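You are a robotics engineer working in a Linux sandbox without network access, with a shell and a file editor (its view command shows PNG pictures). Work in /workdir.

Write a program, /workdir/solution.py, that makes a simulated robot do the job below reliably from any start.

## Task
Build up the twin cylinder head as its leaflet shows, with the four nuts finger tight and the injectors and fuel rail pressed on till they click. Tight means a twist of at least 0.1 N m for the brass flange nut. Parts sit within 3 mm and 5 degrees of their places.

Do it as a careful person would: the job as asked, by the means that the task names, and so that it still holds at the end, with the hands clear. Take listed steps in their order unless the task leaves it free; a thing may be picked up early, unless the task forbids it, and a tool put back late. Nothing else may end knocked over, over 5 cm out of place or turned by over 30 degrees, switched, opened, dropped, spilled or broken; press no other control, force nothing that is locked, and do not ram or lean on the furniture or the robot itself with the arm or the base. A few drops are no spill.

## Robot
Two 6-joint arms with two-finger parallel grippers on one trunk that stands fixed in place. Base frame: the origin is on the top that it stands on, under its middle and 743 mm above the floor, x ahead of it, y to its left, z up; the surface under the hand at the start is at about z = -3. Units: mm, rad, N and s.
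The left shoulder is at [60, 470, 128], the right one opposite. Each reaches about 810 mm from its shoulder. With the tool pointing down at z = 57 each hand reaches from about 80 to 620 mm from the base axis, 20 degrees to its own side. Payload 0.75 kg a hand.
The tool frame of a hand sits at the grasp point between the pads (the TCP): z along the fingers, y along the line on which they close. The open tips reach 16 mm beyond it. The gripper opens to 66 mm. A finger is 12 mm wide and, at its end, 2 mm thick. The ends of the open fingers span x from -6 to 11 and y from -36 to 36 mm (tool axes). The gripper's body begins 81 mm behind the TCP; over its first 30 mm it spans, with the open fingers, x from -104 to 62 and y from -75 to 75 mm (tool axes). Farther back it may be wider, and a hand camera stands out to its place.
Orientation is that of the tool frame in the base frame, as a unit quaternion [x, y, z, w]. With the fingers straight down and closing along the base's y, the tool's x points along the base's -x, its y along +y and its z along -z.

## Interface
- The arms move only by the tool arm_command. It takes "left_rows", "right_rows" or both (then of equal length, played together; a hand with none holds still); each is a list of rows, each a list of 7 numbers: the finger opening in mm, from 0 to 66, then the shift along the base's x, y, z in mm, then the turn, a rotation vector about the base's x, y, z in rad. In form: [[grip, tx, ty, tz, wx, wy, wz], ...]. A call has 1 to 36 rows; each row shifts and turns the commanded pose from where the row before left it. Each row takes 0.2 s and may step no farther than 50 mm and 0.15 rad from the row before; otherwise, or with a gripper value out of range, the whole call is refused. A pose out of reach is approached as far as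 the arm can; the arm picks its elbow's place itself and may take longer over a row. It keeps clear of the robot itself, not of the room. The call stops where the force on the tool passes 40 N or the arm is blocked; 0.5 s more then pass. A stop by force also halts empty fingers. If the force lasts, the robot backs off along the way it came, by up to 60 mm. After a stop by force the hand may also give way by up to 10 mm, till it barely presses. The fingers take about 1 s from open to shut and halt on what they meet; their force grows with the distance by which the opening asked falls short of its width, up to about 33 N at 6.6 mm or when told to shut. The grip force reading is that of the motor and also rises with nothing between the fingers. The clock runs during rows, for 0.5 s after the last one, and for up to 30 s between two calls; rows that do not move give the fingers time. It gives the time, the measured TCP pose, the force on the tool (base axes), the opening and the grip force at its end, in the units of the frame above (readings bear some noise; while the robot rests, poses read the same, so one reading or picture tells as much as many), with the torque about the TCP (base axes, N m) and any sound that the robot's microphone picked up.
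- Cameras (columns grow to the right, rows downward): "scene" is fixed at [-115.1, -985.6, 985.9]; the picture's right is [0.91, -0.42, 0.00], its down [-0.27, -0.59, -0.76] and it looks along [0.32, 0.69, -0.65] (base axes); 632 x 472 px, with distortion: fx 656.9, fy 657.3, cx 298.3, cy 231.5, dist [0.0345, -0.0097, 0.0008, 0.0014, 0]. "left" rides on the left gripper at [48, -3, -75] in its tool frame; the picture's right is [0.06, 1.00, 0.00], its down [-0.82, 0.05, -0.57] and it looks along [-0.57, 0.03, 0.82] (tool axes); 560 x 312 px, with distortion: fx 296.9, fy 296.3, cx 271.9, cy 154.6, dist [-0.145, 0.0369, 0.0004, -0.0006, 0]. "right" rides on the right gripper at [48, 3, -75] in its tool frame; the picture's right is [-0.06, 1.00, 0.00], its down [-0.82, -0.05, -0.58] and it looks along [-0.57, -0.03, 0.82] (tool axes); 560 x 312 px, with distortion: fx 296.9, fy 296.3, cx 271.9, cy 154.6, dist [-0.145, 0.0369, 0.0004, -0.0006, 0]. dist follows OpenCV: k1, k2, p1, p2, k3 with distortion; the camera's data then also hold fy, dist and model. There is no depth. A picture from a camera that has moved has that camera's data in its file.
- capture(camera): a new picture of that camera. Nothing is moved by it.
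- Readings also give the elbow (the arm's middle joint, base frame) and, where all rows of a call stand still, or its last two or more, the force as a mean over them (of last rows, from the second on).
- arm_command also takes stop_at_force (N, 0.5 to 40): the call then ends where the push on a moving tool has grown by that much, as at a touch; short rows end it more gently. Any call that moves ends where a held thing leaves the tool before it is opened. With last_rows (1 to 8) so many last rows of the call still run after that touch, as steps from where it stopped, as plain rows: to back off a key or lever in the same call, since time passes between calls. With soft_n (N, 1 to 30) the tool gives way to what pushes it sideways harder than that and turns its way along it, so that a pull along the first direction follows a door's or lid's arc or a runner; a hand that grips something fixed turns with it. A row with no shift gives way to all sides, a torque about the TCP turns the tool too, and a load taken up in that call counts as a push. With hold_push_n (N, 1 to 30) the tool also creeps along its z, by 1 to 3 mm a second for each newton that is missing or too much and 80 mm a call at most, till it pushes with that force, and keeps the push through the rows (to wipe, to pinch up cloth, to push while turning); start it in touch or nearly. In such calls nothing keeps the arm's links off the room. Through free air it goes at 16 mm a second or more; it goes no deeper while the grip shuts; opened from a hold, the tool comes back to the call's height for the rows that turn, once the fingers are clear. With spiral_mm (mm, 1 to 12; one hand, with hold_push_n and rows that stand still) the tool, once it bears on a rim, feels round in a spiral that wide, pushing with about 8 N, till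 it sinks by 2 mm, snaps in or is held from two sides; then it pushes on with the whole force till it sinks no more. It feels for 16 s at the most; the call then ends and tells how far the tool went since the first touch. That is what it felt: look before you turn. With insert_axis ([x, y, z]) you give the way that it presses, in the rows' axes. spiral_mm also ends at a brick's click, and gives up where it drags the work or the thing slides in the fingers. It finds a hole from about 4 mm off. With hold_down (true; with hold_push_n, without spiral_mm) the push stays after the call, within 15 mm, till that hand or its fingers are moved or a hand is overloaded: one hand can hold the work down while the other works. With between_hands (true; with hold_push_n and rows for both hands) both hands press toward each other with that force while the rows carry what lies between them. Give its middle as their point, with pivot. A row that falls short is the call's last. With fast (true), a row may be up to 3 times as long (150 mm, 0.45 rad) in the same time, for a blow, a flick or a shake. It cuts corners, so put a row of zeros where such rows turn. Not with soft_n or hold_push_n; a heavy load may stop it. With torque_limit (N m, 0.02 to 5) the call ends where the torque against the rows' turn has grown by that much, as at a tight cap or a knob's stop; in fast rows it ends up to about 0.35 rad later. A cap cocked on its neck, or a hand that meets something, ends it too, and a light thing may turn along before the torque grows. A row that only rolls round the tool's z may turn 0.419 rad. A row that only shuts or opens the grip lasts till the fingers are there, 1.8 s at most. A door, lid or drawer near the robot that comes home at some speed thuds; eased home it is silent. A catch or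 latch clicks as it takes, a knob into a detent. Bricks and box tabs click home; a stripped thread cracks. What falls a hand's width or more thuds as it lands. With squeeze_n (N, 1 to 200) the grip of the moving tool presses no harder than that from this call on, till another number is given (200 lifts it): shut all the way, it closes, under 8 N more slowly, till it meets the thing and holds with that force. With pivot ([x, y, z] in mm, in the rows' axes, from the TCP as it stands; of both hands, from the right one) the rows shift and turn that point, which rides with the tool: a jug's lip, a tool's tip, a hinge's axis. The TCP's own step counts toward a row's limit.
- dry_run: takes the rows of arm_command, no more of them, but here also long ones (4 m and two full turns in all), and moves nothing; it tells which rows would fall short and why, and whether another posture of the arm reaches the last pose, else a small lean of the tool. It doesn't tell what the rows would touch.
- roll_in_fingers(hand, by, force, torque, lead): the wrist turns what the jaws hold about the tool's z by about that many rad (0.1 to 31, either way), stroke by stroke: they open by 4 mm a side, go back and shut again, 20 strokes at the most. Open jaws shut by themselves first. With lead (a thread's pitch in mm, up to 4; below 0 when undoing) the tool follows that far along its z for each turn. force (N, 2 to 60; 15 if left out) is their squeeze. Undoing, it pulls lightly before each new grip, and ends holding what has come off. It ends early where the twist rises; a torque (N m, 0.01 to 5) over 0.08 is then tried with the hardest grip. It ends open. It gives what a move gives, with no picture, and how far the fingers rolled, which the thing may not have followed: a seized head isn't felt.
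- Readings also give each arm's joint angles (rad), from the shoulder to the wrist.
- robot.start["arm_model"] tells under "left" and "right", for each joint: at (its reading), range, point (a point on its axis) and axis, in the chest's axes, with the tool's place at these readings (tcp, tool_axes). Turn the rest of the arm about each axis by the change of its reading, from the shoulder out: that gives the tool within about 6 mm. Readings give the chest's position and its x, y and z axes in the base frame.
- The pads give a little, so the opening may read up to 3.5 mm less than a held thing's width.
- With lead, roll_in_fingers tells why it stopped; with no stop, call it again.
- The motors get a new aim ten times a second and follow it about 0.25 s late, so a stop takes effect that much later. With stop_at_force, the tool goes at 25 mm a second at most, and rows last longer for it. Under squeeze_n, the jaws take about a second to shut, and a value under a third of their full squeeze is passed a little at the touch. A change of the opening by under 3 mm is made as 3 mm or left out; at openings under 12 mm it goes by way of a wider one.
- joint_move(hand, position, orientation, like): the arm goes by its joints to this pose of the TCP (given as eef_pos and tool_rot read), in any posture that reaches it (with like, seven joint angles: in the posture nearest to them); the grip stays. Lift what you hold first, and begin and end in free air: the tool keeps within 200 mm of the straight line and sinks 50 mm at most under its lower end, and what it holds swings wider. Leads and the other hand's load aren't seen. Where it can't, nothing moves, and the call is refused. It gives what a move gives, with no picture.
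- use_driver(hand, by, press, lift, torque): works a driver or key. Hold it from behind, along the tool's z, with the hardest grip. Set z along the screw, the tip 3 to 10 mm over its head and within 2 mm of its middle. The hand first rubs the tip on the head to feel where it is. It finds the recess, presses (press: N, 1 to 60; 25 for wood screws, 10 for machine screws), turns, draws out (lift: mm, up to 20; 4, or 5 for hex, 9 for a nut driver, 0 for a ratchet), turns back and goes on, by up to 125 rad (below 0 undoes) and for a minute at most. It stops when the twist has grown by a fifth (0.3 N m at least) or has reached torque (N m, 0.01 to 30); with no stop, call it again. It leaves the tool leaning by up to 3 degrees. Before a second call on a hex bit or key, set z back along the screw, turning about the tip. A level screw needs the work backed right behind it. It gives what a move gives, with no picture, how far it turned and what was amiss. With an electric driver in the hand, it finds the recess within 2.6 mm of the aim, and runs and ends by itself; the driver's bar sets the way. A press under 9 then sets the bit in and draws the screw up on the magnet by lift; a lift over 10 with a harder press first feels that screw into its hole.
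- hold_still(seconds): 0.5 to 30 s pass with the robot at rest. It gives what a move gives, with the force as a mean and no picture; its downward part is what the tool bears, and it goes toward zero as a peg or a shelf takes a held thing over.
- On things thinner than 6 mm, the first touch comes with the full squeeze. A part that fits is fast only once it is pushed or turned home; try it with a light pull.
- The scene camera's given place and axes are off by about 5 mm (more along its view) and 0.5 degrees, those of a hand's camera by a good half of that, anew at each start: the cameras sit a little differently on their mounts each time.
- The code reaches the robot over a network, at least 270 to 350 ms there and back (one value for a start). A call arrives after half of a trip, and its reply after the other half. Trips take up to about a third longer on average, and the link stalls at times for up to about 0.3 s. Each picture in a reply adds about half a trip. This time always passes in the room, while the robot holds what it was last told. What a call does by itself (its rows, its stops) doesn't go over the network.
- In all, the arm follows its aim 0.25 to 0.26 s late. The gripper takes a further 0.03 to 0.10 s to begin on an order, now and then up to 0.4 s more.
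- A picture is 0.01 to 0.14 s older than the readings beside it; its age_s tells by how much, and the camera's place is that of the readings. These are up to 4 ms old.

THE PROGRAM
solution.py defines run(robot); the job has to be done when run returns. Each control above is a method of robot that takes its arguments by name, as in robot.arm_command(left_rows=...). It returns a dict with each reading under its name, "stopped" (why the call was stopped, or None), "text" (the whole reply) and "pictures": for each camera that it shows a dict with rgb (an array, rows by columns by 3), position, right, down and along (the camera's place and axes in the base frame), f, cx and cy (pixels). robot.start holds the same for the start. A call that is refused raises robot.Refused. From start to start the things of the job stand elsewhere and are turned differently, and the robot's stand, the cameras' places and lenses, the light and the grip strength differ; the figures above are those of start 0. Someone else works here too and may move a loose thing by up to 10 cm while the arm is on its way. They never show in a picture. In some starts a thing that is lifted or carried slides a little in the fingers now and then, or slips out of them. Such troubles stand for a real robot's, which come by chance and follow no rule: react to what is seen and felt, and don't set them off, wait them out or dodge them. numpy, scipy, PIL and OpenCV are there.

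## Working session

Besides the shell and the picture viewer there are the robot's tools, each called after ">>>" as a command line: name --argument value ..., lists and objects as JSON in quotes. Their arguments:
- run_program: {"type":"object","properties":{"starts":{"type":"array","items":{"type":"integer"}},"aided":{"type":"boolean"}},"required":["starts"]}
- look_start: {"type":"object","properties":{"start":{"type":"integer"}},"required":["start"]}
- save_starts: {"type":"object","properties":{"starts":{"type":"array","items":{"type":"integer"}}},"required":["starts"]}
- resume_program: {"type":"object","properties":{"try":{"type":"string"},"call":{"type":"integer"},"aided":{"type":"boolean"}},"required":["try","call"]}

Start 0 reads:
t: 0.0
left_eef_pos: [329.3, 131.5, 265.7]
left_tool_rot: [0.0, 1.0, 0.004, -0.003]
left_force: [-0.9, -0.4, -0.1]
left_moment: [0.03, 0.0, 0.02]
left_finger_gap: 66.0
left_grasp_force: 0.1
left_joint angles: [0.899, 0.29, 0.0, 1.058, 0.0, 1.808, 0.897]
left_elbow: [149.1, 359.0, 398.9]
right_eef_pos: [317.1, -158.1, 265.6]
right_tool_rot: [-0.001, 1.0, -0.005, -0.004]
right_force: [0.5, 0.4, 1.0]
right_moment: [0.02, -0.01, 0.01]
right_finger_gap: 66.0
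right_grasp_force: 0.0
right_joint angles: [0.881, 0.176, 0.0, 1.218, 0.0, 1.759, 0.88]
right_elbow: [131.1, -383.9, 413.1]
chest position: [0.1, 0.1, 127.9]
chest axes: [[1.0, 0.0005, 0.0], [-0.0005, 1.0, 0.0], [0.0, 0.0, 1.0]]
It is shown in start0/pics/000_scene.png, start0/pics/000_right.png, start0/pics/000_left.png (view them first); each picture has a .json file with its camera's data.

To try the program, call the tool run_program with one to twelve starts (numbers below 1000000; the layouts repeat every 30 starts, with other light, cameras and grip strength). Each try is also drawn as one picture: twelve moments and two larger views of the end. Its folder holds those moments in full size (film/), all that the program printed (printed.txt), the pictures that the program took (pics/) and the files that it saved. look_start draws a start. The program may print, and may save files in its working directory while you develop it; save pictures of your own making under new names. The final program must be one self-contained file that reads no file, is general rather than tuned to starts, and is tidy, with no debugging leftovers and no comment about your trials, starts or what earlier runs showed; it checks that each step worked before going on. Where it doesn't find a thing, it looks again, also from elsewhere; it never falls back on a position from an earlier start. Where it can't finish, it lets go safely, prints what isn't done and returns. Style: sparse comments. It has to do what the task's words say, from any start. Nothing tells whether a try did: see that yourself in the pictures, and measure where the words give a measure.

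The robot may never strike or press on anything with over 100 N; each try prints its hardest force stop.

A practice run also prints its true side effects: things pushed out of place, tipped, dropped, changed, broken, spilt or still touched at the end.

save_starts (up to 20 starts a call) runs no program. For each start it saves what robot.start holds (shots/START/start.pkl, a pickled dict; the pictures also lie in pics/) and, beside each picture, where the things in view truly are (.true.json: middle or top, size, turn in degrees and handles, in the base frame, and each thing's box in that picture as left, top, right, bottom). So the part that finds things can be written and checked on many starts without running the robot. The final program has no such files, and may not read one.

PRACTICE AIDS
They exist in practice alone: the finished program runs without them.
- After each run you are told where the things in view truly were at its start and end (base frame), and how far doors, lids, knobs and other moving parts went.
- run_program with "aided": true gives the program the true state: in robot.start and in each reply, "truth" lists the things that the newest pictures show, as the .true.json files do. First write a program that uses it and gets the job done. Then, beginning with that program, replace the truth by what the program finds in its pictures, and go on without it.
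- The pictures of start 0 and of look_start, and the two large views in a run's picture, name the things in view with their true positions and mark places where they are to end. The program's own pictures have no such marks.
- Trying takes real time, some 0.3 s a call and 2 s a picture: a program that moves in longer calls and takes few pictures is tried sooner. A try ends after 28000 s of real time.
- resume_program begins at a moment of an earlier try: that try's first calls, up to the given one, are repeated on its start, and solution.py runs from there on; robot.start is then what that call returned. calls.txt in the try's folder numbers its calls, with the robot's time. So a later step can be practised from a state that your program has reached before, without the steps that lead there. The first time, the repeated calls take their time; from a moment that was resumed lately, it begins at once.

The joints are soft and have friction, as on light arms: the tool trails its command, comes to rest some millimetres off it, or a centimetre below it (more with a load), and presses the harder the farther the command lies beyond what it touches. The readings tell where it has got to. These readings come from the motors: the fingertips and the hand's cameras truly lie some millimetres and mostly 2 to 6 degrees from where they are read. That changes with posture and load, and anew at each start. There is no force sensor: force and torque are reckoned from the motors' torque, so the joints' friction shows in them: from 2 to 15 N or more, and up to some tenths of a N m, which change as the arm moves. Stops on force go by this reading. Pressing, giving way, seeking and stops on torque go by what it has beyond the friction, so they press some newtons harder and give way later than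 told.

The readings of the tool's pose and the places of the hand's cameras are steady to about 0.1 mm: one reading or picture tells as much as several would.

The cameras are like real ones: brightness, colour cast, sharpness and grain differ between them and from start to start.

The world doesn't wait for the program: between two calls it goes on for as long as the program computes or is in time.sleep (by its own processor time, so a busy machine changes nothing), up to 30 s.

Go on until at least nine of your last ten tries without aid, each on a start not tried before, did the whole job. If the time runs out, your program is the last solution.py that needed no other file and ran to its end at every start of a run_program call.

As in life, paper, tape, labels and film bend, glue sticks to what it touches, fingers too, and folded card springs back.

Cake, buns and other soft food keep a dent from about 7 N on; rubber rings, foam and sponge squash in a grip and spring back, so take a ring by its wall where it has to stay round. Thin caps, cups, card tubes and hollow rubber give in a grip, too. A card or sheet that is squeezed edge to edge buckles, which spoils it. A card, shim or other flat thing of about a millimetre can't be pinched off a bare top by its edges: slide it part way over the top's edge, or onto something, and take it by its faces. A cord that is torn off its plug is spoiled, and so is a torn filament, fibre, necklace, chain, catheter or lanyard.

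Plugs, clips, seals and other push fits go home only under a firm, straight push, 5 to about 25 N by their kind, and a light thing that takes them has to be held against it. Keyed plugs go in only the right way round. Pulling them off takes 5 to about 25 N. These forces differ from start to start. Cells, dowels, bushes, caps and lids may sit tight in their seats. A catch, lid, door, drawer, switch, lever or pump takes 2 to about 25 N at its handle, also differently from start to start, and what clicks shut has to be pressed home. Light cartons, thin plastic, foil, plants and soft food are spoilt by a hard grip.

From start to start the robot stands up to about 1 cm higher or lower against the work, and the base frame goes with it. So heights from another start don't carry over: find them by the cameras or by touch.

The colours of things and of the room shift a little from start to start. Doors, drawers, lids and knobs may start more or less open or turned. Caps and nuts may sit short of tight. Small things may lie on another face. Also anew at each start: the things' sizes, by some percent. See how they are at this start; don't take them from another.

```bash
cd /workdir; ls -laR . | head -50; cat start0/pics/*.json; nproc; free -g; python3 -c "import cv2, scipy, numpy; print(cv2.__version__, scipy.__version__, numpy.__version__)"; pip list 2>/dev/null
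```

```text
.:
total 16
drwxr-xr-x  4 agent agent 4096 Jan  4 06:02 .
drwxr-xr-x 22 root  root  4096 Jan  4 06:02 ..
drwxr-xr-x  2 agent agent 4096 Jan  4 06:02 pics
drwxr-xr-x  3 agent agent 4096 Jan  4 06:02 start0

./pics:
total 8
drwxr-xr-x 2 agent agent 4096 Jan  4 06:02 .
drwxr-xr-x 4 agent agent 4096 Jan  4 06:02 ..

./start0:
total 12
drwxr-xr-x 3 agent agent 4096 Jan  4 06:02 .
drwxr-xr-x 4 agent agent 4096 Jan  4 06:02 ..
drwxr-xr-x 2 agent agent 4096 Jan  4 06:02 pics

./start0/pics:
total 1036
drwxr-xr-x 2 agent agent   4096 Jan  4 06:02 .
drwxr-xr-x 3 agent agent   4096 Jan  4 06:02 ..
-rw-r--r-- 1 agent agent    272 Jan  1  1970 000_left.json
-rw-r--r-- 1 agent agent 299247 Jan  1  1970 000_left.png
-rw-r--r-- 1 agent agent    271 Jan  1  1970 000_right.json
-rw-r--r-- 1 agent agent 232687 Jan  1  1970 000_right.png
-rw-r--r-- 1 agent agent    275 Jan  1  1970 000_scene.json
-rw-r--r-- 1 agent agent 501903 Jan  1  1970 000_scene.png
{"position": [282.9, 128.9, 340.6], "right": [-0.0606, 0.9981, 0.0101], "down": [0.8212, 0.0441, 0.569], "along": [0.5675, 0.0427, -0.8223], "f": 296.9, "cx": 271.9, "cy": 154.6, "fy": 296.3, "dist": [-0.145, 0.0369, 0.0004, -0.0006, 0], "model": "radial", "age_s": 0.101}{"position": [271.8, -154.1, 341.7], "right": [0.0562, 0.9984, -0.0108], "down": [0.8211, -0.04, 0.5693], "along": [0.568, -0.0409, -0.822], "f": 296.9, "cx": 271.9, "cy": 154.6, "fy": 296.3, "dist": [-0.145, 0.0369, 0.0004, -0.0006, 0], "model": "radial", "age_s": 0.12}{"position": [-115.1, -985.6, 985.9], "right": [0.9059, -0.4235, 0.0], "down": [-0.2748, -0.5878, -0.7609], "along": [0.3223, 0.6893, -0.6489], "f": 656.9, "cx": 298.3, "cy": 231.5, "fy": 657.3, "dist": [0.0345, -0.0097, 0.0008, 0.0014, 0], "model": "radial", "age_s": 0.113}2
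               total        used        free      shared  buff/cache   available
Mem:               3           0           3           0           0           3
Swap:              0           0           0
4.12.0 1.16.1 2.3.5
```

View /workdir/start0/pics/000_scene.png

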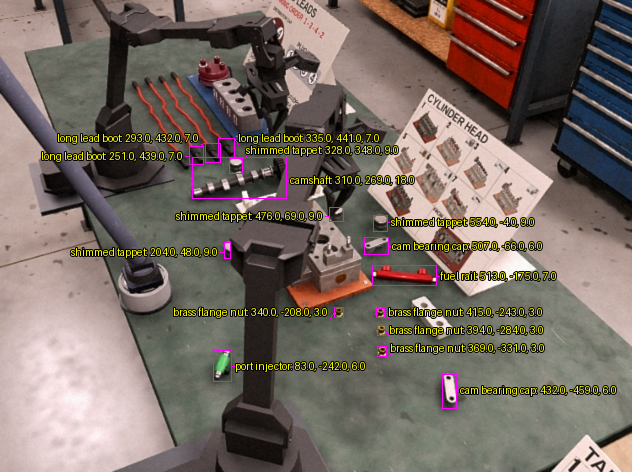

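View /workdir/start0/pics/000_left.png

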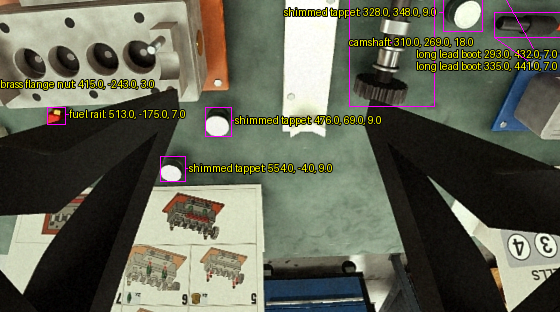

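View /workdir/start0/pics/000_right.png

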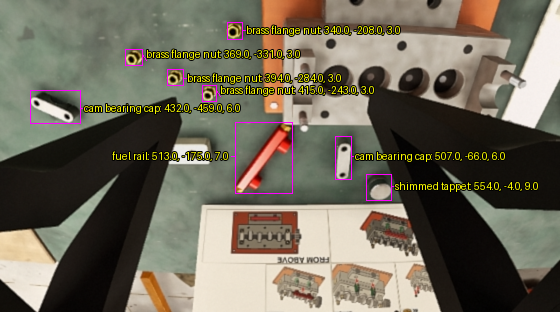

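>>> save_starts --starts '[0,1,2,3,4,5,6,7,8,9,10,11,12,13,14,15,16,17,18,19]'

```text
shots/0: start.pkl, pics/000_scene.true.json, pics/000_right.true.json, pics/000_left.true.json
shots/1: start.pkl, pics/000_scene.true.json, pics/000_right.true.json, pics/000_left.true.json
shots/2: start.pkl, pics/000_scene.true.json, pics/000_right.true.json, pics/000_left.true.json
shots/3: start.pkl, pics/000_scene.true.json, pics/000_right.true.json, pics/000_left.true.json
shots/4: start.pkl, pics/000_scene.true.json, pics/000_right.true.json, pics/000_left.true.json
shots/5: start.pkl, pics/000_scene.true.json, pics/000_right.true.json, pics/000_left.true.json
shots/6: start.pkl, pics/000_scene.true.json, pics/000_right.true.json, pics/000_left.true.json
shots/7: start.pkl, pics/000_scene.true.json, pics/000_right.true.json, pics/000_left.true.json
shots/8: start.pkl, pics/000_scene.true.json, pics/000_right.true.json, pics/000_left.true.json
shots/9: start.pkl, pics/000_scene.true.json, pics/000_right.true.json, pics/000_left.true.json
shots/10: start.pkl, pics/000_scene.true.json, pics/000_right.true.json, pics/000_left.true.json
shots/11: start.pkl, pics/000_scene.true.json, pics/000_right.true.json, pics/000_left.true.json
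shots/12: start.pkl, pics/000_scene.true.json, pics/000_right.true.json, pics/000_left.true.json
shots/13: start.pkl, pics/000_scene.true.json, pics/000_right.true.json, pics/000_left.true.json
shots/14: start.pkl, pics/000_scene.true.json, pics/000_right.true.json, pics/000_left.true.json
shots/15: start.pkl, pics/000_scene.true.json, pics/000_right.true.json, pics/000_left.true.json
shots/16: start.pkl, pics/000_scene.true.json, pics/000_right.true.json, pics/000_left.true.json
shots/17: start.pkl, pics/000_scene.true.json, pics/000_right.true.json, pics/000_left.true.json
shots/18: start.pkl, pics/000_scene.true.json, pics/000_right.true.json, pics/000_left.true.json
shots/19: start.pkl, pics/000_scene.true.json, pics/000_right.true.json, pics/000_left.true.json
```

>>> look_start --start 1

```text
t: 0.0
left_eef_pos: [325.6, 140.3, 257.4]
left_tool_rot: [0.0, 1.0, 0.006, -0.004]
left_force: [-0.5, -1.1, 0.2]
left_moment: [-0.02, -0.02, 0.0]
left_finger_gap: 66.0
left_grasp_force: 0.1
left_joint angles: [0.894, 0.248, 0.0, 1.145, 0.0, 1.765, 0.894]
left_elbow: [141.8, 367.9, 404.2]
right_eef_pos: [278.1, -85.3, 295.8]
right_tool_rot: [-0.002, 1.0, -0.005, -0.004]
right_force: [2.0, -0.4, 0.4]
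right_moment: [0.04, 0.0, -0.01]
right_finger_gap: 66.0
right_grasp_force: 0.1
right_joint angles: [1.054, 0.377, 0.0, 0.815, 0.002, 1.962, 1.052]
right_elbow: [142.2, -326.0, 385.1]
chest position: [0.1, 0.1, 128.0]
chest axes: [[1.0, 0.0003, 0.0], [-0.0003, 1.0, 0.0], [0.0, 0.0, 1.0]]
pictures: runs/002_start1/pics/000_scene.png, runs/002_start1/pics/000_right.png, runs/002_start1/pics/000_left.png
```

>>> save_starts --starts '[20,21,22,23,24,25,26,27,28,29]'

```text
shots/20: start.pkl, pics/000_scene.true.json, pics/000_right.true.json, pics/000_left.true.json
shots/21: start.pkl, pics/000_scene.true.json, pics/000_right.true.json, pics/000_left.true.json
shots/22: start.pkl, pics/000_scene.true.json, pics/000_right.true.json, pics/000_left.true.json
shots/23: start.pkl, pics/000_scene.true.json, pics/000_right.true.json, pics/000_left.true.json
shots/24: start.pkl, pics/000_scene.true.json, pics/000_right.true.json, pics/000_left.true.json
shots/25: start.pkl, pics/000_scene.true.json, pics/000_right.true.json, pics/000_left.true.json
shots/26: start.pkl, pics/000_scene.true.json, pics/000_right.true.json, pics/000_left.true.json
shots/27: start.pkl, pics/000_scene.true.json, pics/000_right.true.json, pics/000_left.true.json
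shots/28: start.pkl, pics/000_scene.true.json, pics/000_right.true.json, pics/000_left.true.json
shots/29: start.pkl, pics/000_scene.true.json, pics/000_right.true.json, pics/000_left.true.json
```

```bash
cd /workdir; ls shots/0 shots/0/pics; cat shots/0/pics/000_scene.true.json; echo; python3 -c "
import pickle
d=pickle.load(open('shots/0/start.pkl','rb'))
for k,v in d.items():
    if k=='pictures':
        for c in v: print(c,{a:(b if a!='rgb' else b.shape) for a,b in v[c].items()})
    else: print(k,v)
"
```

```text
shots/0:
pics
start.pkl

shots/0/pics:
000_left.json
000_left.png
000_left.true.json
000_right.json
000_right.png
000_right.true.json
000_scene.json
000_scene.png
000_scene.true.json
{"time_s": 0.0, "things": [{"name": "shimmed tappet", "centre": [328.0, 348.0, 9.0], "size": [31.0, 31.0, 25.0], "yaw": -4.0, "tilt": 0, "foot_top_z": [-3.0, 21.0], "box": [229, 158, 242, 173]}, {"name": "shimmed tappet", "centre": [476.0, 69.0, 9.0], "size": [31.0, 31.0, 25.0], "yaw": 150.0, "tilt": 0, "foot_top_z": [-3.0, 21.0], "box": [329, 207, 343, 221]}, {"name": "shimmed tappet", "centre": [204.0, 48.0, 9.0], "size": [31.0, 31.0, 25.0], "yaw": 57.0, "tilt": 0, "foot_top_z": [-3.0, 21.0], "box": [224, 242, 230, 258]}, {"name": "shimmed tappet", "centre": [554.0, -4.0, 9.0], "size": [31.0, 31.0, 25.0], "yaw": 99.0, "tilt": 0, "foot_top_z": [-3.0, 21.0], "box": [373, 215, 387, 231]}, {"name": "camshaft", "centre": [310.0, 269.0, 18.0], "size": [244.0, 60.0, 60.0], "yaw": 177.0, "tilt": 9, "foot_top_z": [-25.0, 62.0], "box": [192, 157, 286, 198]}, {"name": "cam bearing cap", "centre": [432.0, -459.0, 6.0], "size": [18.0, 62.0, 18.0], "yaw": 152.0, "tilt": 0, "foot_top_z": [-3.0, 15.0], "box": [442, 374, 456, 408]}, {"name": "cam bearing cap", "centre": [507.0, -66.0, 6.0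], "size": [18.0, 62.0, 18.0], "yaw": 95.0, "tilt": 0, "foot_top_z": [-3.0, 15.0], "box": [364, 237, 388, 254]}, {"name": "brass flange nut", "centre": [369.0, -331.0, 3.0], "size": [16.0, 16.0, 12.0], "yaw": -41.0, "tilt": 0, "foot_top_z": [-3.0, 9.0], "box": [377, 346, 386, 356]}, {"name": "brass flange nut", "centre": [415.0, -243.0, 3.0], "size": [16.0, 16.0, 12.0], "yaw": -48.0, "tilt": 0, "foot_top_z": [-3.0, 9.0], "box": [376, 308, 384, 317]}, {"name": "brass flange nut", "centre": [340.0, -208.0, 3.0], "size": [16.0, 16.0, 12.0], "yaw": 121.0, "tilt": 0, "foot_top_z": [-3.0, 9.0], "box": [334, 307, 343, 317]}, {"name": "brass flange nut", "centre": [394.0, -284.0, 3.0], "size": [16.0, 16.0, 12.0], "yaw": -56.0, "tilt": 0, "foot_top_z": [-3.0, 9.0], "box": [377, 325, 385, 335]}, {"name": "port injector", "centre": [83.0, -242.0, 6.0], "size": [20.0, 28.0, 63.0], "yaw": -38.0, "tilt": 90, "foot_top_z": [-7.0, 18.0], "box": [213, 350, 231, 381]}, {"name": "fuel rail", "centre": [513.0, -175.0, 7.0], "size": [134.0, 21.0, 27.0], "yaw": -32.0, "tilt": 97, "foot_top_z": [-5.0, 19.0], "box": [372, 265, 436, 285]}, {"name": "long lead boot", "centre": [293.0, 432.0, 7.0], "size": [22.0, 22.0, 76.0], "yaw": 1.0, "tilt": 90, "foot_top_z": [-8.0, 21.0], "box": [205, 143, 220, 162]}, {"name": "long lead boot", "centre": [335.0, 441.0, 7.0], "size": [22.0, 22.0, 76.0], "yaw": 1.0, "tilt": 90, "foot_top_z": [-8.0, 21.0], "box": [218, 138, 234, 157]}, {"name": "long lead boot", "centre": [251.0, 439.0, 7.0], "size": [22.0, 22.0, 76.0], "yaw": 1.0, "tilt": 90, "foot_top_z": [-8.0, 21.0], "box": [189, 146, 203, 164]}]}
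stopped None
text t: 0.0
left_eef_pos: [329.3, 131.5, 265.7]
left_tool_rot: [0.0, 1.0, 0.004, -0.003]
left_force: [-0.9, -0.4, -0.1]
left_moment: [0.03, 0.0, 0.02]
left_finger_gap: 66.0
left_grasp_force: 0.1
left_joint angles: [0.899, 0.29, 0.0, 1.058, 0.0, 1.808, 0.897]
left_elbow: [149.1, 359.0, 398.9]
right_eef_pos: [317.1, -158.1, 265.6]
right_tool_rot: [-0.001, 1.0, -0.005, -0.004]
right_force: [0.5, 0.4, 1.0]
right_moment: [0.02, -0.01, 0.01]
right_finger_gap: 66.0
right_grasp_force: 0.0
right_joint angles: [0.881, 0.176, 0.0, 1.218, 0.0, 1.759, 0.88]
right_elbow: [131.1, -383.9, 413.1]
chest position: [0.1, 0.1, 127.9]
chest axes: [[1.0, 0.0005, 0.0], [-0.0005, 1.0, 0.0], [0.0, 0.0, 1.0]]
t 0.0
left_eef_pos [329.3, 131.5, 265.7]
left_tool_rot [0.0, 1.0, 0.004, -0.003]
left_force [-0.9, -0.4, -0.1]
left_moment [0.03, 0.0, 0.02]
left_finger_gap 66.0
left_grasp_force 0.1
left_joint angles [0.899, 0.29, 0.0, 1.058, 0.0, 1.808, 0.897]
left_elbow [149.1, 359.0, 398.9]
right_eef_pos [317.1, -158.1, 265.6]
right_tool_rot [-0.001, 1.0, -0.005, -0.004]
right_force [0.5, 0.4, 1.0]
right_moment [0.02, -0.01, 0.01]
right_finger_gap 66.0
right_grasp_force 0.0
right_joint angles [0.881, 0.176, 0.0, 1.218, 0.0, 1.759, 0.88]
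right_elbow [131.1, -383.9, 413.1]
chest position [0.1, 0.1, 127.9]
chest axes [[1.0, 0.0005, 0.0], [-0.0005, 1.0, 0.0], [0.0, 0.0, 1.0]]
scene {'position': array([-115.1, -985.6,  985.9]), 'right': array([ 0.9059, -0.4235,  0.    ]), 'down': array([-0.2748, -0.5878, -0.7609]), 'along': array([ 0.3223,  0.6893, -0.6489]), 'f': 656.9, 'cx': 298.3, 'cy': 231.5, 'fy': 657.3, 'dist': array([ 0.0345, -0.0097,  0.0008,  0.0014,  0.    ]), 'model': 'radial', 'age_s': 0.113, 'rgb': (472, 632, 3)}
right {'position': array([ 271.8, -154.1,  341.7]), 'right': array([ 0.0562,  0.9984, -0.0108]), 'down': array([ 0.8211, -0.04  ,  0.5693]), 'along': array([ 0.568 , -0.0409, -0.822 ]), 'f': 296.9, 'cx': 271.9, 'cy': 154.6, 'fy': 296.3, 'dist': array([-0.145 ,  0.0369,  0.0004, -0.0006,  0.    ]), 'model': 'radial', 'age_s': 0.12, 'rgb': (312, 560, 3)}
left {'position': array([282.9, 128.9, 340.6]), 'right': array([-0.0606,  0.9981,  0.0101]), 'down': array([0.8212, 0.0441, 0.569 ]), 'along': array([ 0.5675,  0.0427, -0.8223]), 'f': 296.9, 'cx': 271.9, 'cy': 154.6, 'fy': 296.3, 'dist': array([-0.145 ,  0.0369,  0.0004, -0.0006,  0.    ]), 'model': 'radial', 'age_s': 0.101, 'rgb': (312, 560, 3)}
arm_model {'left': {'at': [0.8985, 0.28885, 0.0, 1.05767, 0.0007, 1.80746, 0.89675], 'range': [[-3.05433, 3.05433], [-1.81514, 1.22173], [0.0, 0.0], [0.03491, 3.10669], [-3.05433, 3.05433], [-1.8326, 2.19911], [-3.05433, 3.05433]], 'point': [[60.0, 470.0, -48.0], [60.0, 470.0, 0.0], [60.0, 470.0, 0.0], [148.8, 358.5, 270.6], [270.2, 205.9, 315.1], [331.0, 129.6, 337.4], [330.1, 130.6, 232.6]], 'axis': [[0.0, 0.0, -1.0], [0.7823, 0.6229, 0.0], [0.0, 0.0, 0.0], [0.7823, 0.6229, 0.0], [-0.6073, 0.7627, -0.2224], [0.7824, 0.6227, -0.0007], [0.0082, -0.0092, 0.9999]], 'slides': [False, False, False, False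, False, False, False], 'tcp': [329.4, 131.5, 137.6], 'tool_axes': [[-1.0, 0.001, 0.0075], [0.001, 1.0, 0.0092], [-0.0074, 0.0092, -0.9999]]}, 'right': {'at': [0.88191, 0.1761, 0.0, 1.21841, -0.0007, 1.75999, 0.87895], 'range': [[-3.05433, 3.05433], [-1.81514, 1.22173], [0.0, 0.0], [0.03491, 3.10669], [-3.05433, 3.05433], [-1.8326, 2.19911], [-3.05433, 3.05433]], 'point': [[60.0, -470.0, -48.0], [60.0, -470.0, 0.0], [60.0, -470.0, 0.0], [130.7, -384.2, 285.0], [255.8, -232.1, 320.0], [318.4, -156.1, 337.6], [317.6, -157.2, 232.8]], 'axis': [[0.0, 0.0, 1.0], [-0.772, 0.6356, 0.0], [0.0, 0.0, 0.0], [-0.772, 0.6356, 0.0], [0.6258, 0.76, 0.1753], [-0.7719, 0.6357, -0.0007], [-0.0076, -0.0104, -0.9999]], 'slides': [False, False, False, False, False, False, False], 'tcp': [317.0, -158.2, 137.8], 'tool_axes': [[-1.0, -0.002, 0.0069], [-0.0021, 0.9999, -0.0104], [-0.0069, -0.0104, -0.9999]]}}
```

View /workdir/runs/002_start1/pics/000_scene.png

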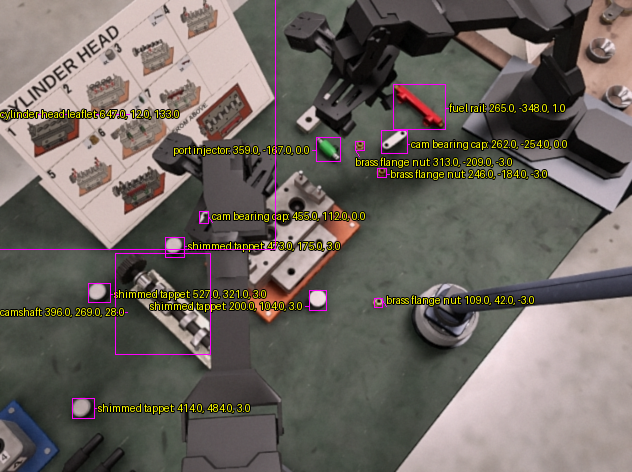

